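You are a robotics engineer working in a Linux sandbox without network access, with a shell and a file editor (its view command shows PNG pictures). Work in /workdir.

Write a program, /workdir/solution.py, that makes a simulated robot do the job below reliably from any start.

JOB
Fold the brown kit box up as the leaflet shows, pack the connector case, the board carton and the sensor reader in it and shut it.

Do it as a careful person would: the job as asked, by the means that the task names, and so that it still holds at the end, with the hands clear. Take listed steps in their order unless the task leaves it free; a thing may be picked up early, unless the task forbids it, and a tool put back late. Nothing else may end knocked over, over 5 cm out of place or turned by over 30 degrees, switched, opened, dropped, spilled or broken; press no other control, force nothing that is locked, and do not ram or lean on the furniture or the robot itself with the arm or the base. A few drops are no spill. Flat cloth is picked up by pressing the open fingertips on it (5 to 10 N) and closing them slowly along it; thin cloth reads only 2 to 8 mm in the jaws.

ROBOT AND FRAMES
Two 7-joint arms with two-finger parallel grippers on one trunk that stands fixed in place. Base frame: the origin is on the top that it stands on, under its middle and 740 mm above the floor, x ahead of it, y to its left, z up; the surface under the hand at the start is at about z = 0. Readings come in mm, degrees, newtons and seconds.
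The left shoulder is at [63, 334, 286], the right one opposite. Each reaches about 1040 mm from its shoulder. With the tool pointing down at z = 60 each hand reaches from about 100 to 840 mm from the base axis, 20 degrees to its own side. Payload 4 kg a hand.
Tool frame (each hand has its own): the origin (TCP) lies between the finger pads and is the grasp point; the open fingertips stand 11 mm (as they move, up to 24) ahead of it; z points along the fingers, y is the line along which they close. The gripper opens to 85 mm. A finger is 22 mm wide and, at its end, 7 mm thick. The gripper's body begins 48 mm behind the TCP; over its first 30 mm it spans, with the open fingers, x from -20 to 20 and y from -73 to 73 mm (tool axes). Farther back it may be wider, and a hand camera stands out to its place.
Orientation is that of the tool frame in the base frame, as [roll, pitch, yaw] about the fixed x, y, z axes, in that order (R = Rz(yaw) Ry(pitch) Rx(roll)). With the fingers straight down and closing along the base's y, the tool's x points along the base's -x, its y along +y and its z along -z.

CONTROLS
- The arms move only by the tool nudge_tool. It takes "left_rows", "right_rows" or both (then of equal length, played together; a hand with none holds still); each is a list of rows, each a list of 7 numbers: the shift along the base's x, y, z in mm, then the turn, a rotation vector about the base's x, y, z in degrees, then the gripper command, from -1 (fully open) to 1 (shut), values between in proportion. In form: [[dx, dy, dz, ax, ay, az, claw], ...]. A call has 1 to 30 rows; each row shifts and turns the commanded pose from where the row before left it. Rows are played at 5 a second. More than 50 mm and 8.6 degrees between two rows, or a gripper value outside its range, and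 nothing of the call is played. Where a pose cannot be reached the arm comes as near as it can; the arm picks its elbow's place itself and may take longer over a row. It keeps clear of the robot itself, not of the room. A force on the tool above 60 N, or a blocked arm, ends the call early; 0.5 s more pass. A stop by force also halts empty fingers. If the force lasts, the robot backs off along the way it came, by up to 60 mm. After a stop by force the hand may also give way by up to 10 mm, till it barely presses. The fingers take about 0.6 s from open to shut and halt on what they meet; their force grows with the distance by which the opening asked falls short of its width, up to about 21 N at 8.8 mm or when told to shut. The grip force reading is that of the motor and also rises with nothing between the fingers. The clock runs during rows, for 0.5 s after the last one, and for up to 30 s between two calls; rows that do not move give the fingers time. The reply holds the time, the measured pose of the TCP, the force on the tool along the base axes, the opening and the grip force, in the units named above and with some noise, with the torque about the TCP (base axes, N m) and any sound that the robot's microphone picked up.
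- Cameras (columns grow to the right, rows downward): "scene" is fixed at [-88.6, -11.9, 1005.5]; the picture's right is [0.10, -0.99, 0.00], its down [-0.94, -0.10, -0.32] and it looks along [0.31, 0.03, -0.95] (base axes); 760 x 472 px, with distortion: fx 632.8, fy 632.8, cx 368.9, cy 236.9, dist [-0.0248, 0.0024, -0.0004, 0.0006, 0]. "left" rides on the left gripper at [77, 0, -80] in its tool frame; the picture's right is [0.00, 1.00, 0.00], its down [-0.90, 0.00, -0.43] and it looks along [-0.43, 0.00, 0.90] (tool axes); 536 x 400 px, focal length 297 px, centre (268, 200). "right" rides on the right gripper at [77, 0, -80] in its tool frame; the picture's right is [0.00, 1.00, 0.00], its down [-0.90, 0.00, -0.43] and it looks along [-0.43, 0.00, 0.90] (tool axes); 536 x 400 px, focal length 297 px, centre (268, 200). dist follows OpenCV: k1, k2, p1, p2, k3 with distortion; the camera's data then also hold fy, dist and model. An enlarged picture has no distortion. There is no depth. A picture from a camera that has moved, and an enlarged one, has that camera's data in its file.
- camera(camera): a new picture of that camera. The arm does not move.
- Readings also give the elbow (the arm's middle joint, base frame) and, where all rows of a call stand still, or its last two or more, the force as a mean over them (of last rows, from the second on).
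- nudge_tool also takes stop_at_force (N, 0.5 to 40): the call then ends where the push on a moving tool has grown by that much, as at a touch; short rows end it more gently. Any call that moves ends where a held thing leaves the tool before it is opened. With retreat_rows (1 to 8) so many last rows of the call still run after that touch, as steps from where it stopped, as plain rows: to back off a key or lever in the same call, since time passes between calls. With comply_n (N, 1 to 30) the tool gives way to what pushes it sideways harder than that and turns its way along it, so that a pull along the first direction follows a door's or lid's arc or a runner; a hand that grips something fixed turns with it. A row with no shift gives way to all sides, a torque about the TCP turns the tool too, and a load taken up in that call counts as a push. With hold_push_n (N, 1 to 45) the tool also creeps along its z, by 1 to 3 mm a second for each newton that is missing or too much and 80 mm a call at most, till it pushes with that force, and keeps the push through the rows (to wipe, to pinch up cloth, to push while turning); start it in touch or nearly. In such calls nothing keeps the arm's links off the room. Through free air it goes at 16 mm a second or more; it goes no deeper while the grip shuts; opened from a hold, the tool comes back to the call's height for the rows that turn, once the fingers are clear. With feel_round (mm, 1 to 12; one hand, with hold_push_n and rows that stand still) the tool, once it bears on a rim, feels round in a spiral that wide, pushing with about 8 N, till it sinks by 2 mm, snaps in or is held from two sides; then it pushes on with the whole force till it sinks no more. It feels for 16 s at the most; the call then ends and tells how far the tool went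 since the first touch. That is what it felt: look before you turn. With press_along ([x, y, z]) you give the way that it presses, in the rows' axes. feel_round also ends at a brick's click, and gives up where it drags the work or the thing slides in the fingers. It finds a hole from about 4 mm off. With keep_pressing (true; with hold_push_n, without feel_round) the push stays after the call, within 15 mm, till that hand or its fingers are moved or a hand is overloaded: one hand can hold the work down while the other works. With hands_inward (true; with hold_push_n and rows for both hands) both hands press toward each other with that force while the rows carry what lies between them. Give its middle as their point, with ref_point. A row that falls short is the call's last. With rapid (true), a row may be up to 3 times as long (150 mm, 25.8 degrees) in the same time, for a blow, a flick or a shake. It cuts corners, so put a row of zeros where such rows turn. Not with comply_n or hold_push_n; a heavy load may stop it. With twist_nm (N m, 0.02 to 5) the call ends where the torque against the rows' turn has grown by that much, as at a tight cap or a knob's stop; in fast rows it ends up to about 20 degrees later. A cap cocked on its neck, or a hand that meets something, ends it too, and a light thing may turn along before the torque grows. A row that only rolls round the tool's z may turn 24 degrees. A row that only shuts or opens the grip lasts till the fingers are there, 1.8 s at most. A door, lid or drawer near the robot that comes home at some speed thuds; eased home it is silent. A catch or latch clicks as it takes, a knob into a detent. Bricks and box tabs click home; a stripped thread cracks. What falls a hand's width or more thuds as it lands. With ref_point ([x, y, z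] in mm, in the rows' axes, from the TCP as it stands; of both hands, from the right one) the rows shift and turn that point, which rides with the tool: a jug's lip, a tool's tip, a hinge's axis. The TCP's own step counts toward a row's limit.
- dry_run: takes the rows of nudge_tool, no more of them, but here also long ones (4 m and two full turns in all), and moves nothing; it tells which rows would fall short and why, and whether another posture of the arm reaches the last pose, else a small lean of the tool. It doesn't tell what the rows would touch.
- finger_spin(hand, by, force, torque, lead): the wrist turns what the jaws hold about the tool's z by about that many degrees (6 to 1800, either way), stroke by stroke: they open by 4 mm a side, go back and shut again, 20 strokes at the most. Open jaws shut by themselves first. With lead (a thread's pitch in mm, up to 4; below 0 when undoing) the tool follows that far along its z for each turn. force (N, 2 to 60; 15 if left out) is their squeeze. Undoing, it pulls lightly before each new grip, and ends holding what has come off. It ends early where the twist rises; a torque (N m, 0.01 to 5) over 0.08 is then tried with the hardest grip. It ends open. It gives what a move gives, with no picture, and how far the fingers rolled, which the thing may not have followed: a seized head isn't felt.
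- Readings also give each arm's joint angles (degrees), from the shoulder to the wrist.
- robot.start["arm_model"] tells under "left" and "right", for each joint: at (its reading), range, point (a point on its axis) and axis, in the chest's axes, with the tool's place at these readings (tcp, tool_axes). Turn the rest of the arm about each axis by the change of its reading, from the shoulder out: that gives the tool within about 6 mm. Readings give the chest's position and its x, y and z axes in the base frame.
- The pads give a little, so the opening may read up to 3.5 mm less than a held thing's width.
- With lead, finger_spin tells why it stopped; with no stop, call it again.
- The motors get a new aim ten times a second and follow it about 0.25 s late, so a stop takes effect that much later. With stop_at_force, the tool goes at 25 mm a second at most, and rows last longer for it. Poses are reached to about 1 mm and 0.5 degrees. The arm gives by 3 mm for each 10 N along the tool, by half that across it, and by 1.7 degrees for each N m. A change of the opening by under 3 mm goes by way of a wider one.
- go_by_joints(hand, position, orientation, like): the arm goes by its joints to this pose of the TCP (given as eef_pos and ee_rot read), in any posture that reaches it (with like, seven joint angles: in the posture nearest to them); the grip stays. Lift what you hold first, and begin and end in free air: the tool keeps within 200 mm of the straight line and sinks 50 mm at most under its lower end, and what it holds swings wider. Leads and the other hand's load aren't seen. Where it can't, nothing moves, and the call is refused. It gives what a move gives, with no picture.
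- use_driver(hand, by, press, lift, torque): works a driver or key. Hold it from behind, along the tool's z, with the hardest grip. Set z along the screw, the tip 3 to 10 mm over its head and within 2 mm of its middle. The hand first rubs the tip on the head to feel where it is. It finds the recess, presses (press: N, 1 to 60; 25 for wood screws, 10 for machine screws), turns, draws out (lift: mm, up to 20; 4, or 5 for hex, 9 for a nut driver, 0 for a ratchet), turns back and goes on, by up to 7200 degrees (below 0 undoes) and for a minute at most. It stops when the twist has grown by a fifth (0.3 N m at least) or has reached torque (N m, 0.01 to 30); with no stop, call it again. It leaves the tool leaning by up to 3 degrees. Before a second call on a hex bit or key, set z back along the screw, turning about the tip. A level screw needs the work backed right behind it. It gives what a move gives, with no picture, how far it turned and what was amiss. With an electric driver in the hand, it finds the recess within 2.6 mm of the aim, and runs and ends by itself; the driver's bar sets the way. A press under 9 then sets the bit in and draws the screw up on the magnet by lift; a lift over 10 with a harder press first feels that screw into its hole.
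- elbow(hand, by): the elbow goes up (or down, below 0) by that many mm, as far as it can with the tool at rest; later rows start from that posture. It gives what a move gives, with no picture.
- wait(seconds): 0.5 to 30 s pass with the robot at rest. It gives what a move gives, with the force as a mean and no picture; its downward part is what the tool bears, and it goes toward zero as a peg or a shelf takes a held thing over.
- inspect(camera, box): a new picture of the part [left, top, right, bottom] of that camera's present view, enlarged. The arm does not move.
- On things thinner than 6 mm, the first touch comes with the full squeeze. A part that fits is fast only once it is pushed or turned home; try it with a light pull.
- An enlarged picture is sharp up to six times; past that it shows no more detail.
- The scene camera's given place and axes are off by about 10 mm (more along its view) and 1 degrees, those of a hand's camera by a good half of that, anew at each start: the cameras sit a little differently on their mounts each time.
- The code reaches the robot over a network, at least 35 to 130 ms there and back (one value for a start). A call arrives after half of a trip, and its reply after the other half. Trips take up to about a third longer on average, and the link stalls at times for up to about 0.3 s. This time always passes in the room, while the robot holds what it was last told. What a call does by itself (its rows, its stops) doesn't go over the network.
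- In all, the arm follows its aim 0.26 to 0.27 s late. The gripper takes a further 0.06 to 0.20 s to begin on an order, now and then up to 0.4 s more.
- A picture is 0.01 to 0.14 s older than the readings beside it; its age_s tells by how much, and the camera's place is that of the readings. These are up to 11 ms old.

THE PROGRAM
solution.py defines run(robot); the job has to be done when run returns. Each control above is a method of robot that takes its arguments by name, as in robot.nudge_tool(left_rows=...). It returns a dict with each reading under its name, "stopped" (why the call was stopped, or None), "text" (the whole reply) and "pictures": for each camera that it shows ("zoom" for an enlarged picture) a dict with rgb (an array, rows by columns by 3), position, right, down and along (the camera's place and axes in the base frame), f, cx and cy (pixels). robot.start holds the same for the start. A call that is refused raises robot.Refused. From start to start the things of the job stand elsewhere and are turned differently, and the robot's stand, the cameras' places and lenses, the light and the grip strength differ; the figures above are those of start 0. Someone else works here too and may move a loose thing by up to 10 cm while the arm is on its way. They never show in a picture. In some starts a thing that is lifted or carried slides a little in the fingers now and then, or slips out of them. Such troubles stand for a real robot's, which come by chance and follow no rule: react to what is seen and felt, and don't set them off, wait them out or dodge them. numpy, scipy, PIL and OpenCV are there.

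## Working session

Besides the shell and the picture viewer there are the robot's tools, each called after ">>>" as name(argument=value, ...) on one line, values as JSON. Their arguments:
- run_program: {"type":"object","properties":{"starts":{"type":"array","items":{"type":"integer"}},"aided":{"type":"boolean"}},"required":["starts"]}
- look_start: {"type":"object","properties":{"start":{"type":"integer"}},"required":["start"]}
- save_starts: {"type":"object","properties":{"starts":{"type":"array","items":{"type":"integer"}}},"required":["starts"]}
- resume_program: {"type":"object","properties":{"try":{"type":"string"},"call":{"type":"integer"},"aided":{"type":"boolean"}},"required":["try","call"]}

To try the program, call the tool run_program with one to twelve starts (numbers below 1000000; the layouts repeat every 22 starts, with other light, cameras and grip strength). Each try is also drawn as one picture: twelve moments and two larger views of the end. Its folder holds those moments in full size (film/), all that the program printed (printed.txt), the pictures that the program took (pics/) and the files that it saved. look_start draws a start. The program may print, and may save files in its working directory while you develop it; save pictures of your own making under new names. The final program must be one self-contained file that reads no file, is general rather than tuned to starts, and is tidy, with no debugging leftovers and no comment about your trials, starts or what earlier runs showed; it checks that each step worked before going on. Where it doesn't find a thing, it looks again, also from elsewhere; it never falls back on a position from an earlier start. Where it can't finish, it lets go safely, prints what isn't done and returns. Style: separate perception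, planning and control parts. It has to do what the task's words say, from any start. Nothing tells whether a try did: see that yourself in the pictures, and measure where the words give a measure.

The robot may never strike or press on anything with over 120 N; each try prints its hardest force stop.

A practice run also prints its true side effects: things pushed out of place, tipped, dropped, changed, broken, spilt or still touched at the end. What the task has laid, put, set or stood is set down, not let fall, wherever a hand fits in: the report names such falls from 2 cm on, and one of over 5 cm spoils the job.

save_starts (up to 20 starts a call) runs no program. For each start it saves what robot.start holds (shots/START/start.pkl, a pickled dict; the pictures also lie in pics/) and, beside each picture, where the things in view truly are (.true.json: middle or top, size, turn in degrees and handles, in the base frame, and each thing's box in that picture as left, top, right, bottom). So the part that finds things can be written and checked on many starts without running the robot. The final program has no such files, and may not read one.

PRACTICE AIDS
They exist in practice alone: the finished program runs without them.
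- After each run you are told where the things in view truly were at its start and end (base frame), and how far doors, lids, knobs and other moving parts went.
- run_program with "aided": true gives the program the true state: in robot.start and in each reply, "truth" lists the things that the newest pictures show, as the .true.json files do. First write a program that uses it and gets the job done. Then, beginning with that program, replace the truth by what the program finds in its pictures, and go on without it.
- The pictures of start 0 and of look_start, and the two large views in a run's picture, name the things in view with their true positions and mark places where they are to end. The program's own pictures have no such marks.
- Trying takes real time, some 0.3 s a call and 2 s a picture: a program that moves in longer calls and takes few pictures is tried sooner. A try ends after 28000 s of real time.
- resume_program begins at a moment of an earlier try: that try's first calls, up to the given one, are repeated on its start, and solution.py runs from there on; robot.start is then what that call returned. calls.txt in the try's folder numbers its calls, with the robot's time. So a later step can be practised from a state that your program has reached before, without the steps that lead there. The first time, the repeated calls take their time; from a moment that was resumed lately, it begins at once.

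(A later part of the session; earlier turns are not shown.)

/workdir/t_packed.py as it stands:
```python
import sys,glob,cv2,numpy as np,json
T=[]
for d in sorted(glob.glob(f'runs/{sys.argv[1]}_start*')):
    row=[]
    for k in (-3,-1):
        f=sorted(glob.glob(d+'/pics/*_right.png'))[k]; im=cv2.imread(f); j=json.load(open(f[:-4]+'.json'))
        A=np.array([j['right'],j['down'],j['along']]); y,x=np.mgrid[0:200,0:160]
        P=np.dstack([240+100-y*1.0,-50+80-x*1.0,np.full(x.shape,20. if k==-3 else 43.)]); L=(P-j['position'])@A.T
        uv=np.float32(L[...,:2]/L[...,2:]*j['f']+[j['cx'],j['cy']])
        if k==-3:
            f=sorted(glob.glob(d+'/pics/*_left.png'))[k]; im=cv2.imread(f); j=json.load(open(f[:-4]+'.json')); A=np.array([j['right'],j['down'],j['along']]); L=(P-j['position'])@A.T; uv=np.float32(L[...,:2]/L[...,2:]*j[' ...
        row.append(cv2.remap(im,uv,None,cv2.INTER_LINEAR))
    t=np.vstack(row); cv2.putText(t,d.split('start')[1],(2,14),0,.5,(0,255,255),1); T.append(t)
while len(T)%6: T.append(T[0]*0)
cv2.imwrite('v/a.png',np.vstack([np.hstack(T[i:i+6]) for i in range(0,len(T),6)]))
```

```bash
cd /workdir && cat fin/d_plan* | head -420
```

```text
RESTS = {LEFT: Pose(np.array([290.0, 290.0, 210.0]), tool_axes(0), FULL_OPENING),
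         RIGHT: Pose(np.array([235.0, -245.0, 185.0]), tool_axes(-45), FULL_OPENING)}


def lookout(room, hand, now, target):
    """A pose on the hand's own side, turned as little as may be, from which its camera sees the target."""
    p, cam = target * [1, 1, 0] + [0, 115 if hand == LEFT else -115, 180], cam_and_lean(now.R)[0]
    for turned in (0, 30, -30, 60, -60):
        lean = np.zeros(2)
        for _ in range(4):
            R = tool_axes(cam + turned, lean)
            lean = lean + np.degrees(R @ unit([-0.22, 0, 1]) - unit(target - p - R @ [77, 0, -80]))[:2]
            lean *= min(1.0, 13 / np.linalg.norm(lean))
        pose = Pose(p, tool_axes(cam + turned, lean), now.w)
        q = room.posture(hand, pose)
        if q is not None and room.arms[hand].slack(q) > 4 and abs(q[6]) < 160:
            break
    return pose


FOLDING_PLACE, PACKING_PLACE = Frame(232, -30, 0), Frame(240, -52, 0)  # where both hands reach every crease
WING_U, WING_V = 102.6, 160.0
Carry = namedtuple("Carry", "frames grips spare")  # grips: the camera side and the added lean of each hand


def clamp(room, frame, grips, clear, height):
    """Both hands with their shut fingers that far from the wings' edges, hardly leaning across those."""
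    poses = {}
    for hand, s in ((LEFT, -1), (RIGHT, 1)):
        cam, extra = grips[hand]
        point = (s * (WING_U + PAD_HALF_WIDTH + clear), WING_V, height)
        lean = room.arms[hand].ease(frame.world(point)) @ frame.axes[:2, :2]
        poses[hand] = frame.tip(point, cam, (s * np.clip(s * lean[0], -5, 2), np.clip(lean[1] + extra, -20, 20)))
    return poses


def carry_frames(room, start, goal, lead, swerve, fingers):
    """The blank's way, shifted lead times as fast as it is turned, with room for the fingers before the leaflet."""
    frames, outline = [], np.vstack([BLANK_CORNERS, [(s * (WING_U + fingers), WING_V, 0) for s in (-1, 1)]])
    for t in np.linspace(0, 1, 17)[1:]:
        x, y, _ = start.toward(goal, min(1.0, lead * t)).centre
        frame = Frame(x, y + polar(swerve, 180 * t)[1], start.toward(goal, t).yaw)
        over = room.leaflet.local(frame.world(outline))[:, 0].max() + 6
        frames.append(Frame(*(frame.centre - max(over, 0) * room.leaflet.axes[:, 0])[:2], frame.yaw))
    return frames


@functools.lru_cache(maxsize=4)
def plan_carry(room, start, goal):
    """How to slide the blank between both hands."""
    best = -3.0, None
    choices = (32, 24, 18, 10), (0, 180), (0, 12), (0, -40), (1.0, 1.3, 1.7), (0, 60), (0, 180)
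    for fingers, left, extra, swerve, lead, spare, right in itertools.product(*choices):
        frames = carry_frames(room, start, goal, lead, swerve, fingers)
        grips = {LEFT: (left, 0), RIGHT: (right, extra)}
        first = clamp(room, start, grips, 8, 55)
        q = {hand: room.posture(hand, first[hand], spare) for hand in HANDS}
        if any(angles is None for angles in q.values()):
            continue
        way = [clamp(room, start, grips, 8, 0)] + [clamp(room, frame, grips, 0, 0) for frame in frames]
        rows = subdivide(first, {hand: [poses[hand] for poses in way] for hand in HANDS}, 39.0)
        slack, clearance, _ = room.forecast(rows, q, dict.fromkeys(HANDS, 0.0), best[0] / 3)
        if min(3 * slack, clearance) > best[0] + 0.5:
            best = min(3 * slack, clearance), Carry(frames, grips, spare)
        if best[0] > (7 if fingers > 30 else 0):
            break
    if best[1] is None:
        raise Fault("no way to slide the blank")
    return best[1]


def off_blank(frames, point):
    """How far a point on the bench is from the flat blank in any of these places."""
    return min(-cv2.pointPolygonTest(np.float32(panel.outline), tuple(frame.local(point)[:2].tolist()), True)
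               for frame in frames for panel in PANELS.values())


def spare_room(place, way, point):
    """How far a point is from all that the blank and the fingers need at their working place and on the way there."""
    fingers = [np.linalg.norm(frame.world((s * (WING_U + 18), WING_V, 0))[:2] - point[:2]) - 20
               for frame in way for s in (-1, 1)]
    return min([off_blank([place], point) - 42] + fingers + [off_blank([frame], point) - 6 for frame in way[1:]])


def item_spheres(name, frame, z=0.0):
    points = item_points(name, frame, z + 9.5, 6)
    return np.column_stack([points, np.full(len(points), 8.0)])


def box_spheres(frame, angles):
    points = Shape(frame, angles).points[::2]
    return np.column_stack([points, np.zeros(len(points))])


GRIP_HEIGHT = 4.0  # of the fingertips over an item's underside
SLIDE = ITEM_HEIGHT - GRIP_HEIGHT  # how far it can slide down before it leaves the fingers
OVER_CARD, OVER_ITEM, OVER_WALL, OVER_LID = 18.0, 33.0, 58.0, 150.0  # of that underside over the bench
PARKING = [Frame(x, y, 90) for x, y in ((322, 278), (322, 355), (325, -245), (240, 285), (240, 360), (245, -245))]
SLOTS = {"connector case": (-42.0, 3.0), "board carton": (34.0, 3.0), "sensor reader": (-8.0, 6.0)}
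BY_SIDES, BY_ENDS = (90, -90), (0, 180)  # the camera sides, in an item's axes, of the grips that hold it so
PITCHES = [0] + [sign * pitch for pitch in (4, 9, 14, 20, 27, 36, 45) for sign in (1, -1)]
SPARES = {LEFT: (0,), RIGHT: (15, 80, 150)}  # for the elbow, off the lamp
Stage = namedtuple("Stage", "frame z")
Grip = namedtuple("Grip", "hand cam pitch shift width spare")  # pitch, shift: lean and step toward the camera side
CENTRED, ANYWHERE = (0,), (0, -0.6, 0.6, -0.95, 0.95)  # shifts, as shares of the way from an item's middle to its end


def slot(box, name, packed):
    """An item's place in the box and the grips for it: its own place, unless the packed items leave no room there."""
    (own, v), choices = SLOTS[name], []
    spans = [box.local(item_points(each, frame, 0))[:, 0] for each, frame in packed.items()]
    for cams, finger in ((BY_SIDES, 10), (BY_ENDS, 0)):
        half = ITEMS[name][0] / 2 + finger
        for u in np.arange(half - 68, 68.5 - half):
            free = min([6.0] + [max(span.min() - u, u - span.max()) - half for span in spans])
            choices.append((free - abs(u - own) / 50 + finger / 10, u, cams))
    _, u, cams = max(choices)
    return Stage(Frame(*box.world((u, v, 0))[:2], box.yaw), CARD), cams


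def approach_opening(grip):
    return min(grip.width + 16, FULL_OPENING)


def holding(grip, stage, w):
    """The hand's pose with the item at that stage."""
    point = grip.shift * heading(grip.cam) + (stage.z + GRIP_HEIGHT) * UP
    return stage.frame.tip(point, grip.cam, polar(grip.pitch, grip.cam), grip.width)._replace(w=w)


def alike(a, b, distance, angle):
    """Whether an item lies much the same in two frames."""
    return np.linalg.norm(a.centre - b.centre) < distance and abs(wrap(a.yaw - b.yaw, 180)) < angle


def free_parking(room, name, place, way, others):
    """Places on the bench where an item is out of the way."""
    return [frame for frame in PARKING if gap(item_spheres(name, frame), others) > 14
            and all(spare_room(place, way, point) > 8 and room.off_leaflet(point[None]) > 14
                    for point in item_spheres(name, frame)[::3, :3])]


def free_nearby(name, frame, others):
    """Places a little way from an item toward the bench's middle."""
    inward = azimuth(FOLDING_PLACE.centre - frame.centre)
    places = [Frame(*(frame.centre + 80 * heading(inward + off))[:2], frame.yaw + turned)
              for off in (0, 35, -35, 70, -70) for turned in (0, 45, -45, 90)]
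    return [place for place in places if place.centre[0] > 50 and gap(item_spheres(name, place), others) > 20]


def low_ways(grip, start, goal, box):
    """Ways for an item, the lower ones first; from behind the raised lid they lead round its far edge."""
    ways, middle = [], start.toward(goal, 0.5)
    wide = Frame(280, np.clip(middle.centre[1], -150, 150), middle.yaw)  # away from the shoulders
    for z in (OVER_CARD, OVER_ITEM, OVER_WALL):
        ways += [[Stage(frame, z) for frame in frames] for frames in ((start, goal), (start, wide, goal))]
    for u, z in ((122, OVER_WALL), (117, OVER_WALL), (122, 70.0), (122, 88.0)):
        beside = [Frame(*box.world((*at, 0))[:2], box.yaw - grip.cam) for at in ((u - 25, 265), (u, 200), (u, 30))]
        ways.append([Stage(start, OVER_WALL)] + [Stage(frame, z) for frame in beside] + [Stage(goal, OVER_WALL)])
    return ways


def with_half_turns(stages):
    """With a stage added in the middle of each wide turn, which settles the way round."""
    result = stages[:1]
    for a, b in zip(stages, stages[1:]):
        wide = abs(wrap(b.frame.yaw - a.frame.yaw)) > 120
        result += [Stage(a.frame.toward(b.frame, 0.5), (a.z + b.z) / 2), b] if wide else [b]
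    return result


def grip_options(room, name, start, goals, hands, cams, shifts, failed):
    """Pairs of a grip and an end stage, the plainest first; grips that have failed come later."""
    options = []
    for hand, cam, pitch, shift, goal in itertools.product(hands, cams, PITCHES, shifts, goals):
        width, length = ITEMS[name][::-1] if cam in BY_ENDS else ITEMS[name]
        for spare, about in itertools.product(SPARES[hand], (0, 180)):
            grip = Grip(hand, cam, pitch, shift * length / 2, width, spare)
            end = Frame(*goal.frame.centre[:2], goal.frame.yaw + about)
            cost = (abs(pitch) + abs(grip.shift) + spare / 15 + 8 * (cam in BY_ENDS)
                    + 15 * failed.count(grip) + 40 * (hand != nearer_hand(start.frame))
                    + 2 * np.linalg.norm(room.arms[hand].ease(end.centre)) + start.frame.apart(end, 70) / 12)
            options.append((cost, grip, Stage(end, goal.z)))
    return [option[1:] for option in sorted(options, key=lambda option: option[0])]


def nearer_hand(frame):
    return LEFT if frame.centre[1] > 0 else RIGHT


def plan_move(room, name, start, options, box, things):
    """The first grip of the options, with its stages, that takes an item from the start to the end; or None."""
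    resting, postures = {hand: room.posture(hand, RESTS[hand]) for hand in HANDS}, {}

    def above(grip, stage):
        pose = holding(grip, stage, approach_opening(grip))
        return raised(pose, flying_height(things, grip.hand, pose) + 10)

    def passes(grip, q, stages):
        way = [holding(grip, stage, grip.width) for stage in stages] + [above(grip, stages[-1])]
        rows = subdivide({grip.hand: above(grip, stages[0])}, {grip.hand: way}, 35.0)
        slack, clearance, q = room.forecast(rows, {**resting, grip.hand: q}, dict.fromkeys(HANDS, FULL_OPENING), 2)
        return slack > 2 and clearance > 2 and room.has_headroom(grip.hand, q)

    def posture_over(grip, stage):
        """Joint angles for the hand over that stage, if it can also go down to it; a slot has room for the fingers."""
        key = grip, *stage.frame.centre, stage.frame.yaw
        if key not in postures:
            body, is_slot = spheres_at(holding(grip, stage, approach_opening(grip))), stage is not start and stage.z > 0
            free = gap(body[:5], things) > 3 and (is_slot or gap(body, things[things[:, 2] > 6]) > -3)
            q = room.posture(grip.hand, above(grip, stage), grip.spare) if free else None
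            postures[key] = q if q is not None and passes(grip, q, [stage]) else None
        return postures[key]

    def unhindered(grip, stages):
        for a, b in zip(stages, stages[1:]):
            for t in np.linspace(0, 1, int(a.frame.apart(b.frame, 70) / 12) + 2):
                stage = Stage(a.frame.toward(b.frame, t), a.z + t * (b.z - a.z))
                item = np.vstack([item_spheres(name, stage.frame, stage.z - slid) for slid in (0, SLIDE)])
                if (room.off_leaflet(item[:, :3]).min() < 12 or gap(item, room.post) < 8
                        or gap(np.vstack([item, spheres_at(holding(grip, stage, grip.width))]), things) < 3):
                    return False
        return True

    for high, (grip, end) in itertools.product((False, True), options):
        q = posture_over(grip, start)
        if q is not None and wrist_at(above(grip, end))[0] > 0 and posture_over(grip, end) is not None:
            over_all = [[start._replace(z=OVER_LID), end._replace(z=OVER_LID)]]
            for way in map(with_half_turns, over_all if high else low_ways(grip, start.frame, end.frame, box)):
                if unhindered(grip, way) and passes(grip, q, [start] + way + [end]):
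                    return grip, [start] + way + [end]
    return None
```

```bash
cd /workdir && cat fin/c_arm.py
```

```text
# --------------------------------------------------------------------------
# Planning
# --------------------------------------------------------------------------

UPPER_ARM, FOREARM, WRIST = 421.0, 314.0, 310.0
LAMP_DIRECTION, LAMP_UNDERSIDE, LAMP_LEAN = heading(-42), 455.0, 0.18  # a panel over the bench's right end
LAMP_FROM_BENCH_END = 764.0  # along that direction, from the point of the left end that is abreast of the robot
LAMP_MARGIN = 12.0  # for an arm that is lifted under it
COLUMN_MARGIN = 13.0  # that the controller keeps from the arms' upright first links
TURNING_PLACES = [(270, 140), (200, 60), (330, 230)]  # for the left hand; mirrored for the right


def spheres_at(pose):
    """The gripper as spheres (x, y, z, radius)."""
    w, tip = pose.w, finger_length(pose.w)
    spheres = [(0, 0, -58, 22), (0, 0, -95, 42), (-22, 0, -105, 36), (77, 0, -92, 24), (52, 0, -108, 24)]
    for s in (-1, 1):
        spheres += [(0, s * (w / 2 + 3), tip - 11, 12), (0, s * (w / 2 + 5), tip - 28, 12),
                    (0, s * (w / 2 + 16), -22, 17), (0, s * (33 + 0.25 * w), -43, 20),
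                    (0, s * (42 + 0.1 * w), -62, 21), (0, s * 25, -72, 23)]
    spheres = np.array(spheres, float)
    return np.column_stack([pose.p + spheres[:, :3] @ pose.R.T, spheres[:, 3]])


def wrist_at(pose):
    return pose.p - WRIST * pose.R[:, 2]


def chain(a, b, radius, count):
    return np.column_stack([np.linspace(a, b, count), np.full(count, float(radius))])


def gap(a, b):
    """Smallest distance between two sets of spheres."""
    distance = np.linalg.norm(a[:, None, :3] - b[None, :, :3], axis=2)
    return float((distance - a[:, 3:] - b[:, 3]).min())


class Arm:
    """Kinematics of one arm; like the controller, it follows the tool with the least joint motion."""

    def __init__(self, model, chest):
        self.q0 = np.array(model["at"], float)
        self.points = np.array(model["point"], float) + chest
        self.axes = np.array([unit(a) for a in model["axis"]])
        self.tcp = np.array(model["tcp"], float) + chest
        self.tool = np.array(model["tool_axes"], float).T
        self.limits = np.array(model["range"], float)
        self.shoulder = self.points[1]
        self.column = chain(self.points[0] * [1, 1, 0], self.shoulder, 46, 13)

    def forward(self, q):
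        R, t = np.eye(3), np.zeros(3)
        points, axes = np.empty((7, 3)), np.empty((7, 3))
        for i in range(7):
            points[i], axes[i] = R @ self.points[i] + t, R @ self.axes[i]
            step = turn(axes[i] * (q[i] - self.q0[i]))
            t, R = step @ (t - points[i]) + points[i], step @ R
        return R @ self.tcp + t, R @ self.tool, points, axes

    def follow(self, q, pose, rounds=10, mobility=1.0):
        """Joint angles at a pose near that of q, or None."""
        for _ in range(rounds):
            p, R, points, axes = self.forward(q)
            error = np.r_[pose.p - p, 300 * cv2.Rodrigues(pose.R @ R.T)[0][:, 0]]
            if np.abs(error).max() < 0.5:
                return q
            J = np.vstack([np.cross(axes, p - points).T, 300 * axes.T]) * mobility
            step = mobility * (J.T @ np.linalg.solve(J @ J.T + 25 * np.eye(6), error))
            q = q + np.degrees(step * min(1.0, 0.4 / np.abs(step).max()))
        return None

    def posture(self, pose, elbow_limit):
        """Joint angles at a pose with the elbow up, but no farther than that toward the lamp; or None."""
        wrist = wrist_at(pose) - self.shoulder
        span, side = np.linalg.norm(wrist), self.axes[0, 2]
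        if not 200 < span < UPPER_ARM + FOREARM - 5:
            return None
        inner = np.degrees(np.arccos((UPPER_ARM ** 2 + span ** 2 - FOREARM ** 2) / (2 * UPPER_ARM * span)))
        q2 = np.degrees(np.arccos(wrist[2] / span)) - inner
        q4 = np.degrees(np.arccos((span ** 2 - UPPER_ARM ** 2 - FOREARM ** 2) / (2 * UPPER_ARM * FOREARM)))
        cam, lean = cam_and_lean(pose.R)
        seed = np.array([side * azimuth(wrist), q2, 0, q4, 0, 180 - q2 - q4 + lean @ unit(wrist[:2]),
                         side * wrap(cam - azimuth(wrist))])
        q = self.follow(seed, pose, 30, np.array([1, 1, 0.6, 1, 1, 1, 2]))
        for _ in range(12):
            if q is None or self.forward(q)[2][3] @ LAMP_DIRECTION < elbow_limit:
                break
            q = self.follow(q + [0, 0, 7, 0, 0, 0, 0], pose, 30, np.array([1, 1, 0, 1, 1, 1, 2]))
        return q

    def slack(self, q):
        """Degrees left to the nearest joint limit."""
        return float(np.minimum(q - self.limits[:, 0], self.limits[:, 1] - q).min())

    def spheres(self, q, w):
        p, R, points, _ = self.forward(q)
        return np.vstack([spheres_at(Pose(p, R, w)), chain(p - 135 * R[:, 2], points[5], 47, 6),
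                          chain(points[5], points[3], 52, 7), chain(points[3], points[1], 55, 8)[:-2]])

    def ease(self, point, room=285.0):
        """The least lean (base axes) that keeps the wrist that far from the shoulder with the fingertips at point."""
        away = np.asarray(point, float)[:2] - self.shoulder[:2]
        return unit(away) * np.degrees(np.arcsin(np.clip((room - np.linalg.norm(away)) / 334, 0, 0.8)))


def between(a, b, t):
    return Pose(a.p + t * (b.p - a.p), turn(t * turn_vector(b.R @ a.R.T)) @ a.R, a.w + t * (b.w - a.w))


def subdivide(starts, ways, step, max_turn=8.0):
    """One pose a row for each hand; the hands reach their n-th waypoints together."""
    rows = {hand: [] for hand in ways}
    last = dict(starts)
    for i in range(max(len(way) for way in ways.values())):
        goal = {hand: way[min(i, len(way) - 1)] for hand, way in ways.items()}
        size = max(max(np.linalg.norm(goal[h].p - last[h].p) / step,
                       np.linalg.norm(turn_vector(goal[h].R @ last[h].R.T)) / max_turn) for h in ways)
        count = max(1, int(np.ceil(size - 1e-6)))
        for hand in ways:
            rows[hand] += [between(last[hand], goal[hand], (k + 1) / count) for k in range(count)]
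        last.update(goal)
    return rows


Forecast = namedtuple("Forecast", "slack clearance q")


class Room:
    """The two arms and what they have to keep clear of."""

    def __init__(self, start):
        chest = np.array(start["chest position"], float)
        self.arms = {hand: Arm(start["arm_model"][hand], chest) for hand in HANDS}
        self.post = np.vstack([chain([0, 0, 10], [0, 0, 70], 47, 3), chain([-10, 0, 92], [42, 0, 92], 30, 4),
                               chain([0, 0, 120], [-70, 0, 800], 26, 22)])
        self.leaflet, self.bench_end = Frame(370, 0, 0), 510.0  # as cramped as can be, until they are seen
        self.box = np.zeros((1, 3))  # points along its edges

    def lamp_distance(self):
        return LAMP_FROM_BENCH_END + self.bench_end * LAMP_DIRECTION[1]

    def posture(self, hand, pose, spare=0.0):
        return self.arms[hand].posture(pose, min(self.lamp_distance() - 125, 320) - spare)

    def body(self, q, widths):
        return np.vstack([self.post] + [part for hand, arm in self.arms.items()
                                        for part in (arm.column, arm.spheres(q[hand], widths[hand]))])

    def off_leaflet(self, points):
        u, v, z = self.leaflet.local(points).T
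        across, up = polar(1.0, LEAFLET_LEAN)
        return np.maximum(z * up - u * across, np.abs(v) - LEAFLET_HALF_WIDTH - 10)

    def off_lamp(self, body):
        above = body[:, 2] - LAMP_UNDERSIDE
        short = self.lamp_distance() - body[:, :3] @ LAMP_DIRECTION
        distance = np.where(above > 0, short - LAMP_LEAN * above, np.hypot(np.maximum(short, 0), above))
        return (distance - body[:, 3]).min()

    def clearance(self, hand, body):
        """Distance of an arm from all that stands still."""
        columns = min(gap(body, self.arms[other(hand)].column), gap(body[:-13], self.arms[hand].column))
        return min(self.off_lamp(body), (self.off_leaflet(body[:, :3]) - body[:, 3]).min(), gap(body, self.post),
                   columns - COLUMN_MARGIN)

    def has_headroom(self, hand, q):
        return self.off_lamp(self.arms[hand].spheres(q[hand], FULL_OPENING)) > LAMP_MARGIN

    def forecast(self, rows, q, widths, floor=-np.inf):
        """Least joint slack and clearance along rows of poses, and the joint angles at their end."""
        q = dict(q)
        bodies = {hand: self.arms[hand].spheres(q[hand], widths[hand]) for hand in HANDS}
        slack = clearance = np.inf
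        for i in range(len(next(iter(rows.values())))):
            for hand, poses in rows.items():
                arm = self.arms[hand]
                q[hand] = arm.follow(q[hand], poses[i])
                if q[hand] is None:
                    return Forecast(-np.inf, -np.inf, None)
                bodies[hand] = arm.spheres(q[hand], poses[i].w)
                slack = min(slack, arm.slack(q[hand]))
                clearance = min(clearance, self.clearance(hand, bodies[hand]))
            clearance = min(clearance, gap(bodies[LEFT], bodies[RIGHT]))
            if min(slack, clearance) < floor:
                break
        return Forecast(slack, clearance, q)


def flying_height(points, hand, *poses):
    """For the fingertips to pass over these points anywhere from the hand's own side to the poses."""
    side = 1 if hand == LEFT else -1
    inmost = min([60.0] + [side * pose.p[1] for pose in poses]) - 70
    return points[side * points[:, 1] > inmost, 2].max(initial=43.0) + 15


def route(room, q, starts, goals, widths, heights, spare):
    """Joint moves (hand, pose, angles), one arm at a time, that take the hands to their goals with room to spare."""
    arms, stops, detours, sweeps = room.arms, {}, {}, {}
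    for hand in HANDS:
        stops[hand, "start"] = starts[hand], q[hand]
        detours[hand] = [[]]
        goal = goals.get(hand, starts[hand])
        stops[hand, "goal"] = goal, room.posture(hand, goal, spare) if hand in goals else q[hand]
        for k, (x, y) in enumerate(TURNING_PLACES):
            place = np.array([x, y if hand == LEFT else -y, heights[hand] + 50])
            for name, pose in (("out", starts[hand]), ("in", goal)):
                via = Pose(place, tool_axes(cam_and_lean(pose.R)[0], arms[hand].ease(place)), pose.w)
                stops[hand, (name, k)] = via, room.posture(hand, via)
            detours[hand] += [[("out", k)], [("in", k)], [("out", k), ("in", k)]]

    def sweep(hand, a, b):
        if (hand, a, b) not in sweeps:
            qa, qb = stops[hand, a][1], stops[hand, b][1]
            if qa is None or qb is None or arms[hand].slack(qb) < 1 and b != "goal":
                sweeps[hand, a, b] = -np.inf, []
            else:
                count = int(np.abs((qb - qa) * [1, 1, 1, 1, 0.5, 0.7, 0.3]).max() / 4) + 2
                bodies = [arms[hand].spheres(angles, widths[hand]) for angles in np.linspace(qa, qb, count)]
                lowest = min((body[:, 2] - body[:, 3]).min() for body in bodies[1:])
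                clearance = min(room.clearance(hand, body) for body in bodies[1:])
                sweeps[hand, a, b] = min(clearance, lowest - heights[hand] + 30), bodies
        return sweeps[hand, a, b]

    plans = []
    for first in goals:
        second = other(first)
        for a, b in itertools.product(detours[first], detours[second] if second in goals else [[]]):
            a = [(first, name) for name in a + ["goal"]]
            b = [(second, name) for name in b + ["goal"]] if second in goals else []
            plans += [a + b] + ([a[:-1] + b + a[-1:]] if len(a) > 1 and b else [])
    best = -np.inf, None
    for plan in sorted(plans, key=len):
        at, score = {hand: "start" for hand in HANDS}, np.inf
        for hand, name in plan:
            own, bodies = sweep(hand, at[hand], name)
            score = min(score, own)
            if score > best[0]:
                still = arms[other(hand)].spheres(stops[other(hand), at[other(hand)]][1], widths[other(hand)])
                score = min([score] + [gap(body, still) for body in bodies[1:]])
            if score <= best[0]:
                break
            at[hand] = name
        else:
            best = score + 1, plan
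            if score > 6:
                break
    if best[0] < -3:
        raise Fault("no free way for the hands")
    return [(hand, *stops[hand, name]) for hand, name in best[1]]
```

```bash
cd /workdir && cat fin/e_rig.py; cat fin/g_job.py
```

```text
# --------------------------------------------------------------------------
# Control
# --------------------------------------------------------------------------

def claw(opening):
    return float(np.clip(1 - 2 * opening / FULL_OPENING, -1, 1))


class Rig:
    """Moves the hands along waypoints and keeps track of what they were last told."""

    def __init__(self, robot, room):
        self.robot, self.room, self.reply, self.sounds = robot, room, robot.start, []
        self.aim = {hand: self.measured(hand) for hand in HANDS}
        self.sag = {hand: np.zeros(3) for hand in HANDS}  # from the controller's aim to ours

    def measured(self, hand):
        R = Rotation.from_euler("xyz", self.reply[hand + "_ee_rot"], degrees=True).as_matrix()
        width = float(np.clip(self.reply[hand + "_width"], 0, FULL_OPENING))
        return Pose(np.array(self.reply[hand + "_eef_pos"], float), R, width)

    def force(self, hand):
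        return np.array(self.reply[hand + "_ft_force"], float)

    def joints(self):
        return {hand: np.array(self.reply[hand + "_joint angles"], float) for hand in HANDS}

    def widths(self):
        return {hand: self.measured(hand).w for hand in HANDS}

    def call(self, name, **arguments):
        try:
            reply = getattr(self.robot, name)(**arguments)
        except self.robot.Refused as refusal:
            raise Fault(f"{name} was refused: {refusal}") from refusal
        if "left_eef_pos" in reply:
            self.reply = reply
        for line in reply["text"].splitlines():
            if "heard" in line:
                self.sounds += re.findall(r"\w+", line)
        return reply

    def view(self, hand):
        picture = self.call("camera", camera=hand)["pictures"][hand]
        return View(hand, picture, self.room.body(self.joints(), self.widths()))

    def trim(self, *hands):
        """Count the next rows from where the hands truly are, which makes up for the arms' sag."""
        for hand in hands:
            self.sag[hand] = self.sag[hand] + self.measured(hand).p - self.aim[hand].p
            self.aim[hand] = self.measured(hand)._replace(w=self.aim[hand].w)

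    def restart(self):
        """After a stop the controller aims at where the hands are."""
        for hand in HANDS:
            pose = self.measured(hand)
            self.aim[hand] = Pose(pose.p + self.sag[hand], pose.R, self.aim[hand].w)

    def go(self, ways, step=39.0, settle=0, **options):
        """Play waypoints (a pose or a list of them for each hand), step mm a row, then settle rows at rest."""
        ways = {hand: [way] if isinstance(way, Pose) else list(way) for hand, way in ways.items()}
        rows = subdivide({hand: self.aim[hand] for hand in ways}, ways, step)
        self.play({hand: poses + poses[-1:] * settle for hand, poses in rows.items()}, **options)

    def play(self, rows, carrying=False, **options):
        """Card that brushes both fingers counts as a held thing, so its leaving only matters when carrying."""
        while rows:
            steps = {}
            for hand, poses in rows.items():
                poses = [self.aim[hand]] + poses[:MAX_ROWS]
                steps[hand + "_rows"] = [[*map(float, b.p - a.p), *map(float, turn_vector(b.R @ a.R.T)), claw(b.w)]
                                         for a, b in zip(poses, poses[1:])]
            reply = self.call("nudge_tool", **steps, **options)
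            self.aim.update({hand: poses[:MAX_ROWS][-1] for hand, poses in rows.items()})
            if reply["stopped"] or "out of reach" in reply["text"]:
                self.restart()
                row = re.search(r"row (\d+)", reply["stopped"] or "")
                if carrying or not row or "left the tool" not in reply["stopped"]:
                    raise Fault(reply["stopped"] or "a pose was out of reach")
                done = min(int(row.group(1)), len(next(iter(rows.values())))) - 1
                first = subdivide(self.aim, {hand: [poses[done]] for hand, poses in rows.items()}, 20.0)
                rows = {hand: first[hand] + poses[done + 1:] for hand, poses in rows.items()}
            else:
                rows = {hand: poses[MAX_ROWS:] for hand, poses in rows.items() if poses[MAX_ROWS:]}

    def press(self, hand, force):
        """Press down with a hand and keep that up until it moves again."""
        still = [[0.0] * 6 + [claw(self.aim[hand].w)]] * 5
        self.call("nudge_tool", **{hand + "_rows": still},
                  hold_push_n=force, press_along=[0, 0, -1], keep_pressing=True)

    def swing(self, hand, pose, q):
        """Move one arm by its joints."""
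        self.call("go_by_joints", hand=hand, position=[float(a) for a in pose.p], like=[float(a) for a in q],
                  orientation=[float(a) for a in Rotation.from_matrix(pose.R).as_euler("xyz", degrees=True)])
        self.aim[hand], self.sag[hand] = pose._replace(w=self.aim[hand].w), np.zeros(3)
        if self.reply["stopped"]:
            self.restart()
            raise Fault(self.reply["stopped"])

    def forecast(self, ways):
        return self.room.forecast(subdivide(self.aim, ways, 39.0), self.joints(), self.widths())

    def can_rise(self, hand, by):
        """Whether the arm stays off the lamp if its hand goes straight up by that much."""
        q = self.forecast({hand: [raised(self.aim[hand], by)]}).q
        return by <= 2 or q is None or self.room.has_headroom(hand, q)

    def fly(self, goals, spare=0.0, lowest=0.0):
        """Take the hands through free air to the goals, the right elbow by spare mm more off the lamp."""
        room = self.room
        heights = {hand: max(lowest, flying_height(room.box, hand, self.aim[hand], goals.get(hand, self.aim[hand])))
                   for hand in HANDS}

        def aloft(hand, pose):
            return raised(pose, max(0.0, heights[hand] + 24 - pose.p[2]))

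        def risen(hand):
            """Straight above where a hand is; stood upright if its wrist would meet something."""
            pose = aloft(hand, self.aim[hand])
            upright = pose._replace(R=tool_axes(cam_and_lean(pose.R)[0], room.arms[hand].ease(pose.p)))
            return max(pose, upright, key=lambda goal: min(0, *self.forecast({hand: [goal]})[:2]))
        for hand, goal in goals.items():
            if goal is not RESTS[hand] and not self.can_rise(hand, heights[hand] + 24 - self.aim[hand].p[2]):
                self.fly({hand: RESTS[hand]})
        up = {hand: risen(hand) for hand in goals}
        above = {hand: aloft(hand, goal) for hand, goal in goals.items()}
        postures = {hand: room.posture(hand, pose, spare) for hand, pose in above.items()}
        if any(q is None for q in postures.values()):
            raise Fault("a pose is out of reach")
        direct = {hand: [up[hand], above[hand], goals[hand]] for hand in goals}
        slack, clearance, q = self.forecast(direct)
        if slack > 2 and clearance > 5 and all(np.abs(q[h] - postures[h])[[0, 2]].max() < 6 for h in goals):
            return self.go(direct, settle=1)
        if any(up[hand].p[2] > self.aim[hand].p[2] + 2 for hand in goals):
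            self.go(up)
        widths = {hand: max(self.aim[hand].w, goals.get(hand, self.aim[hand]).w) for hand in HANDS}
        for hand, pose, q in route(room, self.joints(), self.aim, above, widths, heights, spare):
            self.swing(hand, pose, q)
        self.go(goals, settle=1)

    def lift(self, *hands, by=45.0):
        self.go({hand: [raised(self.aim[hand], 9), raised(self.aim[hand], by)] for hand in hands}, 20)

    def lower(self, hand, goal):
        """Lower what a hand holds till it bears, a little past the goal at most; tell how far above that it is."""
        with contextlib.suppress(Fault):
            self.go({hand: raised(goal, -4)}, 5, carrying=True, stop_at_force=4)
        return self.aim[hand].p[2] - goal.p[2]

    def withdraw(self):
        """Let go of whatever is in the fingers, and lift the hands that are low as far as they go freely."""
        for hand in HANDS:
            width = self.measured(hand).w
            if width > self.aim[hand].w + 3:
                with contextlib.suppress(Fault):
                    self.go({hand: self.aim[hand]._replace(w=min(width + 8, FULL_OPENING))}, settle=3)
        for hand in sorted(HANDS, key=lambda hand: self.force(hand)[2]):
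            free = next((by for by in (60, 45, 30, 15) if self.can_rise(hand, by)), 0)
            if free and self.aim[hand].p[2] < 150:
                with contextlib.suppress(Fault):
                    self.go({hand: raised(self.aim[hand], free)}, 5, stop_at_force=25)


# --------------------------------------------------------------------------
# The job
# --------------------------------------------------------------------------

SURVEY_PLACES = [((250, 170), (250, -110)), ((260, 300), (260, -10)), ((220, 90), (220, -200))]  # of the two hands
SURVEY_TURNS = [((180, 180), 8), ((-90, 90), 0), ((0, 0), 0)]  # the camera side of each hand, and their lean
BASE_MIDDLE, LID_MIDDLE = (0, 0, 0), (0, 120, 0)

# least: the angles that show it done; outcomes: how the card may stand after it; hidden: no picture can show all of it
Fold = namedtuple("Fold", "what skill arguments place target least outcomes hidden", defaults=[False])


def wall_folds():
    for side in SIDES:
        name = f"{side} side"
        yield Fold(f"fold up the {name}", Folder.crease, [name], FOLDING_PLACE, BASE_MIDDLE, {name: 82},
                   [{name: 87, f"{side} front ear": -39, f"{side} back ear": -39}])
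    for name in EARS:
        yield Fold(f"fold in the {name}", Folder.ear, [name], FOLDING_PLACE, BASE_MIDDLE, {name: 73},
                   [{name: 82, PANELS[name].parent: 80}])
    for side in SIDES:
        name = f"{side} side"
        yield Fold(f"stand the {name} upright", Folder.stand, [name], FOLDING_PLACE, BASE_MIDDLE, {name: 83},
                   [{name: 87}])
    rolled, *sprung = (dict(zip(ROOF, angles)) for angles in ((89, 80, 99), (51, 57, 33), (36, 1, 1), (60, 27, 16)))
    held = {f"{side} {part}": 89 for side in SIDES for part in ("side", "front ear")}
    yield Fold("roll the front wall over the ears", Folder.roll_front, [], FOLDING_PLACE, BASE_MIDDLE,
               {"front wall": 83}, [{**rolled, **held}] + sprung, hidden=True)


def lid_folds():
    for name, least, rest in (("far wing", 84, 88), ("flap", 38, 55), ("near wing", 84, 88)):
        yield Fold(f"fold the lid's {name}", Folder.crease, [name], PACKING_PLACE, LID_MIDDLE, {name: least},
                   [{name: rest}])
    yield Fold("raise the back wall", Folder.back_wall, [], PACKING_PLACE, BASE_MIDDLE, {"back wall": 28},
               [{"back wall": 41, "lid": 0}])


SHUT = Fold("shut the lid and tuck its flap in", Folder.shut, [], PACKING_PLACE, BASE_MIDDLE,
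            {"back wall": 80, "lid": 85},
            [{"back wall": 87, "lid": 91, "flap": 88}, {"back wall": 45, "lid": 35, "flap": 55}])


class Job:
    def __init__(self, robot):
        self.room, self.sight = Room(robot.start), Sight()
        self.rig = Rig(robot, self.room)
        self.failed_grips, self.alarms = [], 0

    def stages(self):
        """What there is to do, in its order."""
        def folding(folds):
            return [(fold.what, functools.partial(self.fold, fold)) for fold in folds]
        return ([("find the things", self.begin), ("make room for the folding", self.line_up)]
                + folding(wall_folds()) + folding(lid_folds())
                + [(f"pack the {name}", functools.partial(self.pack, name)) for name in ITEMS] + folding([SHUT]))

    def attempt(self, motion, *arguments):
        """Tell whether a motion went as planned; if not, the hands are let free."""
        try:
            motion(*arguments)
        except Fault as fault:
            print("A motion failed:", fault)
            self.rig.withdraw()
            return False
        return True

    # Looking

    def views(self, hands):
        return self.sight.adjusted([self.rig.view(hand) for hand in hands])

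    def begin(self):
        self.rig.go({hand: pose._replace(p=np.array([min(pose.p[0], x), pose.p[1], max(pose.p[2], 290)]))
                     for (hand, pose), x in zip(self.rig.aim.items(), (400, 290))})
        views = self.survey()
        leaflet = find_leaflet(views)
        self.room.leaflet = Frame(*leaflet.world((-3, 0, 0))[:2], leaflet.yaw)
        self.room.bench_end = find_bench_end(views) or self.room.bench_end

    def survey(self, outcomes=()):
        """Look over the bench from above, and from other places too till everything is found."""
        rig, sight, views = self.rig, self.sight, []
        missing = ["box"]
        for places in SURVEY_PLACES:
            for cams, lean in SURVEY_TURNS:
                poses = {hand: Pose(np.array([*place, 290.0]), tool_axes(cam, (lean, 0)), FULL_OPENING)
                         for hand, place, cam in zip(HANDS, places, cams)}
                self.attempt(rig.fly, poses, 0, 260)
                views += [rig.view(hand) for hand in HANDS]
            if sight.find_box(sight.adjusted(views), outcomes):
                self.room.box = Shape(sight.box, sight.angles).points
                missing = sight.follow_items(views)
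                if not missing:
                    return views
        raise Fault(f"not found: {', '.join(missing)}")

    def look(self, box, target, outcomes=()):
        """Look with both hands at a point of the box, which should be in that frame; search for what is not seen."""
        rig, sight = self.rig, self.sight
        self.room.box = np.vstack([Shape(box, angles).points for angles in sight.guesses(outcomes)])
        self.attempt(rig.fly, {hand: lookout(self.room, hand, rig.aim[hand], box.world(target)) for hand in HANDS})
        views = self.views(HANDS)
        if not sight.follow_box(views, outcomes, box) or sight.follow_items(views):
            self.survey(outcomes)
        self.room.box = Shape(sight.box, sight.angles).points

    def confirm(self, hands):
        """A glance from close by; shadows can mislead it, so it may stop a fold only twice."""
        if self.alarms < 2 and self.sight.has_moved(self.views(hands)):
            self.alarms += 1
            raise Fault("the box is not where it was")

    def folder(self):
        return Folder(self.rig, self.sight.box, self.sight.angles, self.confirm)

    # The items

    def obstacles(self, name):
        sight = self.sight
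        return np.vstack([box_spheres(sight.box, sight.angles)]
                         + [item_spheres(each, frame) for each, frame in sight.items.items() if each != name])

    def pick_and_place(self, name, grip, stages):
        """Take a last look at an item from just above it, move it, and see where it has come to lie."""
        rig, sight, start = self.rig, self.sight, stages[0].frame
        rig.go({grip.hand: raised(holding(grip, stages[0], approach_opening(grip)), 24)}, 25, 1, stop_at_force=12)
        seen, likeness = sight.measure_item(self.views([grip.hand]), name, start.centre)
        if likeness < (0.33 if grip.shift else 0.48) or not alike(seen, start, 10, 10):
            raise Fault(f"the {name} is not where it was")
        seen = Frame(*seen.centre[:2], start.yaw + wrap(seen.yaw - start.yaw, 180))
        move_item(rig, grip, [stage._replace(frame=seen) for stage in stages[:2]] + stages[2:])
        sight.items[name] = stages[-1].frame
        sight.follow_item(self.views([grip.hand]), name)
        if sight.items[name] is None:
            raise Fault(f"the {name} is not where it was put")

    def carry(self, name, goals, hands, cams, shifts=CENTRED):
        """Try to move an item to one of the goals; tell whether there was a way."""
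        sight = self.sight
        start = Stage(sight.items[name], sight.floor(sight.items[name].centre))
        for _ in range(8):
            options = grip_options(self.room, name, start, goals, hands, cams, shifts, self.failed_grips)
            plan = plan_move(self.room, name, start, options, sight.box, self.obstacles(name))
            if plan is None:
                break
            grip, stages = plan
            above, idle = raised(holding(grip, start, approach_opening(grip)), 70), other(grip.hand)
            if not self.attempt(self.rig.fly, {grip.hand: above, idle: RESTS[idle]}, grip.spare):
                self.failed_grips.append(grip)
                continue
            if not self.attempt(self.pick_and_place, name, grip, stages):
                self.failed_grips.append(grip)
                sight.items[name] = None
                self.survey()
            return True
        return False

    def draw_out(self, name):
        """Take an item out of a corner by whatever part of it can be reached."""
        places = [Stage(place, 0.0) for place in free_nearby(name, self.sight.items[name], self.obstacles(name))]
        return self.carry(name, places, HANDS, BY_SIDES + BY_ENDS, ANYWHERE)

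    def park(self, name, way=(), own_side=False):
        frame = self.sight.items[name]
        hands = [nearer_hand(frame)] if own_side else HANDS
        free = free_parking(self.room, name, FOLDING_PLACE, way, self.obstacles(name))
        places = [Stage(place, 0.0) for place in free
                  if nearer_hand(place) in hands and not alike(place, frame, 15, 15)]
        return self.carry(name, places, hands, BY_SIDES + BY_ENDS)

    def line_up(self):
        """While the blank is flat, lay the items where they are easy to pack from, the farthest first."""
        sight = self.sight
        for name in 2 * sorted(ITEMS, key=lambda name: -np.linalg.norm(sight.items[name].centre)):
            if not any(alike(sight.items[name], place, 30, 90) for place in PARKING[:3]):
                self.park(name, [sight.box] + plan_carry(self.room, sight.box, FOLDING_PLACE).frames, own_side=True)

    def clear(self, way=()):
        """Move the items that lie where the blank or the fingers have to go."""
        for _ in range(8):
            hindering = [name for name, frame in self.sight.items.items() if name not in self.sight.packed()
                         and any(spare_room(FOLDING_PLACE, way, p) < 6 for p in item_points(name, frame, 0, 6)[::3])]
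            if not hindering:
                return
            if not (any(self.park(name, way) for name in hindering) or any(map(self.draw_out, hindering))):
                break
        raise Fault("an item is in the way")

    def pack(self, name):
        sight = self.sight
        for _ in range(8):
            if name in sight.packed():
                return
            self.bring(PACKING_PLACE)
            goal, cams = slot(sight.box, name, sight.packed())
            if not (self.carry(name, [goal], HANDS, cams) or self.park(name) or self.draw_out(name)):
                raise Fault(f"the {name} is out of reach")
            self.look(sight.box, BASE_MIDDLE)
        if name not in sight.packed():
            raise Fault(f"the {name} is not in the box")

    # The box

    def bring(self, place):
        """Slide the box to a working place: by its wings while they are flat, later by its front wall."""
        sight = self.sight
        for _ in range(5):
            if sight.box.apart(place, 100) < 14:
                return
            if sight.angles["front wall"] > 83:
                moved = self.attempt(self.folder().drag, place)
            else:
                self.clear([sight.box] + plan_carry(self.room, sight.box, place).frames)
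                moved = self.attempt(self.folder().slide, plan_carry(self.room, sight.box, place))
            self.look(place if moved else sight.box, (0, 45, 0))
        raise Fault("the box cannot be brought to where both hands reach it")

    def fold(self, fold):
        """Use a skill till the pictures show it done; each repeat makes a little less do."""
        sight, self.alarms = self.sight, 0
        for leeway in (0, 2, 4, 6, 8):
            self.bring(fold.place)
            self.clear()
            felt_right = self.attempt(fold.skill, self.folder(), *fold.arguments)
            self.look(sight.box, fold.target, fold.outcomes)
            looks_right = all(sight.angles[name] >= least - leeway for name, least in fold.least.items())
            if looks_right and (felt_right or not fold.hidden or leeway > 2):
                return
        raise Fault("the card does not stay where it should")


def run(robot):
    job = Job(robot)
    stages = job.stages()
    for k, (_, stage) in enumerate(stages):
        try:
            stage()
        except (Fault, ValueError) as fault:
            job.rig.withdraw()
            print(f"Stopped: {fault}. Not done: {'; '.join(what for what, _ in stages[k:])}.")
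            return
    print("The box is folded, packed and shut.")
```

```bash
cd /workdir && cat fake.py dry.sh mkfin.sh ed.py; python3 t_packed.py 085
```

```text
"""kinematic dry run: python3 fake.py LAYOUT..."""
import sys,pickle,json,numpy as np,os
from scipy.spatial.transform import Rotation
from lay import things
class Fake:
    class Refused(Exception): pass
    def __init__(s,n):
        st=pickle.load(open(f'/workdir/shots/{n}/start.pkl','rb')); s.T=things(n)
        for k in G['PANELS']:
            if k!='base': s.T[G['TN'][k]]={'name':G['TN'][k],'now':0.}
        s.arms={h:G['Arm'](st['arm_model'][h],np.array(st['chest position'])) for h in G['HANDS']}
        s.q={h:np.array(st[h+'_joint angles']) for h in s.arms}; s.t=0; s.end=float(os.environ.get('END',510 if n in(1,4,7,16,18) else 410))
        s.cmd={h:G['Pose'](*s.arms[h].forward(s.q[h])[:2],85.) for h in s.arms}
        s.start=dict(st,truth=list(s.T.values()))
    def reply(s):
        r={'time':s.t,'stopped':None,'text':'','pictures':{},'truth':list(s.T.values())}
        fr=sys._getframe(); names={}
        while fr: names[fr.f_code.co_name]=fr.f_locals; fr=fr.f_back
        for h,c in s.cmd.items():
            F=np.zeros(3); p=c.p; w=c.w
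            if 'crease' in names and 'engage' not in names and h==names['crease']['hand']: F=20*names['crease']['out']; p=p+(6*names['crease']['out'] if 'missing' not in names['crease'] else 0)
            if 'slide' in names and 'hover' not in names: F=names['slide']['self'].box.axes[:,0]*(6 if h=='right' else -6)
            if 'drag' in names and w<1 and 'hover' not in names and 'fly' not in names: w=9
            if 'roll_front' in names and w<1 and h=='right' and 'engage' not in names and 'raise_front' not in names: w=9; r['text']='heard: click'
            if 'raise_front' in names and h=='right': F=names['raise_front']['self'].box.axes[:,0]*6
            if 'move_item' in names and h==names['move_item']['grip'].hand: w=max(w,names['move_item']['grip'].width-1.5)
            r.update({h+'_eef_pos':p,h+'_ee_rot':Rotation.from_matrix(c.R).as_euler('xyz',degrees=True),h+'_width':w,h+'_ft_force':F,h+'_joint angles':s.q[h]})
        return r
    def nudge_tool(s,left_rows=None,right_rows=None,**k):
        for h,rows in(('left',left_rows),('right',right_rows)):
            for r in rows or []:
                assert np.linalg.norm(r[:3])<=50 and np.linalg.norm(r[3:6])<=8.6
                c=s.cmd[h]; s.cmd[h]=G['Pose'](c.p+r[:3],G['turn'](r[3:6])@c.R,(1-r[6])*42.5)
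                q=s.arms[h].follow(s.q[h],s.cmd[h],40)
                if q is not None: s.q[h]=q
        s.t+=0.65+0.2*len(left_rows or right_rows); return s.reply()
    def go_by_joints(s,hand,position,orientation,like):
        s.t+=1+np.abs(s.q[hand]-like).max()/20
        s.q[hand]=np.array(like); s.cmd[hand]=G['Pose'](np.array(position),Rotation.from_euler('xyz',orientation,degrees=True).as_matrix(),s.cmd[hand].w); return s.reply()
    def camera(s,**k): return s.reply()
    inspect=wait=camera
    def put(s,name,f): s.T[name].update(centre=[*f.centre[:2],2],yaw=f.yaw)
    def moved(s,stages):
        n=min(G['ITEMS'],key=lambda n:np.linalg.norm(np.array(s.T[n]['centre'][:2])-stages[0].frame.centre[:2])); s.put(n,stages[-1].frame)
    def effect(s,m,a,job):
        n=m.__name__; A={}
        if n=='slide': s.put('brown kit box',a[0].frames[-1])
        if n=='drag': s.put('brown kit box',a[0])
        if n=='crease': A={a[1]:50 if a[1]=='flap' else 88}
        if n=='ear': A={a[1]:83,a[1].split()[0]+' side':79}
        if n=='stand': A={a[1]:88}
        if n=='roll_front': A={'front wall':90,'wall top':85,'inner wall':95}
        if n=='back_wall': A={'back wall':41,'lid':3}
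        if n=='shut': A={'back wall':87,'lid':91,'flap':86}
        for k,v in A.items(): s.T[G['TN'][k]]['now']=v
for n in sys.argv[1:]:
    print('=====',n); G={}; exec(compile(open('/tmp/dry.py').read(),'dry.py','exec'),G)
    if os.environ.get('SLIP'):
        def slipping(rig,grip,stages,real=G['move_item'],c=[0]):
            c[0]+=1
            if c[0]%2==0: return real(rig,grip,stages)
            way=stages[:2] if os.environ['SLIP']=='1' else stages[:-1]
            rig.go({grip.hand:[G['holding'](grip,x,grip.width-12) for x in way]},20); raise G['Fault']('slip')
        G['move_item']=slipping
    G['run'](Fake(int(n)))
#!/bin/bash
cd /workdir; OUT=/tmp/dry.py ./mkfin.sh x_dev.py y_aided.py || exit; export OMP_NUM_THREADS=1 OPENBLAS_NUM_THREADS=1
A=("$@"); H=$(( (${#A[@]}+1)/2 ))
python3 fake.py "${A[@]:0:$H}" > /tmp/a.txt 2>&1 & python3 fake.py "${A[@]:$H}" > /tmp/b.txt 2>&1; wait
cat /tmp/a.txt /tmp/b.txt | grep -v " do:1" | sed 's/^ *//; s/ Not done.*//; s/The box is.*/OK/; s/\.0 / /; s/move left/L/; s/move right/R/; s/Trying again: //; s/ real.*//' | uniq | paste -sd';' | sed 's/;=====/\n==/g' | cut -c1-${W:-600}
#!/bin/bash
# mkfin.sh [extra pieces]: OUT=file overrides solution.py
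cd /workdir/fin; O=${OUT:-/workdir/solution.py}; cat [a-g]_*.py "$@" > $O; python3 -c "import ast;ast.parse(open('$O').read())"
def sub(f,a,b):
    s=open('/workdir/fin/'+f).read(); assert s.count(a)==1,(f,a,s.count(a)); open('/workdir/fin/'+f,'w').write(s.replace(a,b))
def between(f,a,b,new):
    s=open('/workdir/fin/'+f).read(); i=s.index(a); j=s.index(b,i) if b else len(s); open('/workdir/fin/'+f,'w').write(s[:i]+new+s[j:])
```

View /workdir/v/a.png

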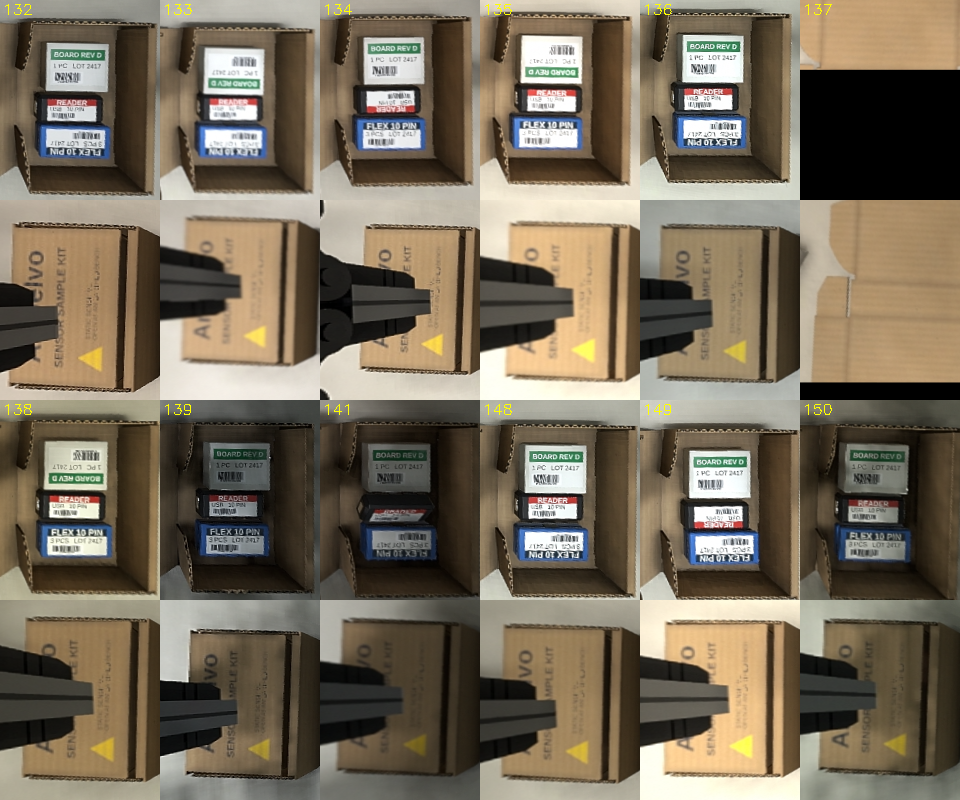

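```bash
cd /workdir && W=900 ./dry.sh 137; cat runs/085_start137/calls.txt | head -20 | cut -c1-250; cat fin/y_aided.py
```

```text
===== 137;!  begin:1774 -35.5 r-lamp | 34 rj7;A motion failed: no free way for the hands;L 90 0 0 48.0 0 z18 n4 285 93 > 322 278;L 180 20 0 70.0 0 z33 n5 64 165 > 322 355;L -90 0 0 32.0 0 z58 n7 322 355 > 198 -49;L 90 0 0 48.0 0 z58 n7 322 278 > 274 -49;R 0 0 0 66.0 15 z58 n4 311 -263 > 232 -46;OK;END #433 t768
1 1.1 s nudge_tool
2 2.2 s camera
3 2.3 s camera
4 3.7 s camera
5 3.9 s camera
6 5.5 s camera
7 5.6 s camera
8 12.9 s camera
9 13.0 s camera
10 14.6 s camera
11 14.7 s camera
12 16.5 s camera
13 16.6 s camera
14 31.1 s camera
15 31.2 s camera
16 32.5 s camera
17 32.6 s camera
18 34.2 s camera
19 34.4 s camera
def use_truth(s, *a):
    s.box, s.angles = tframe('brown kit box'), tangles(); return True
Sight.follow_box = Sight.find_box = use_truth
Sight.follow_item = lambda s, views, name: s.items.update({name: tframe(name)})
Sight.measure_item = lambda s, views, name, near: (tframe(name), 1)
Sight.has_moved = lambda s, views: s.box.apart(tframe('brown kit box'), 100) > 6
if not REAL:
    Sight.adjusted = lambda s, v: v
    def find_leaflet(v): t = D.truth['box leaflet']; return Frame(*(np.array(t['centre']) - 93.5 * heading(t['yaw'] + 90))[:2], t['yaw'] + 90)
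    def find_bench_end(v): return D.job.rig.robot.end
```

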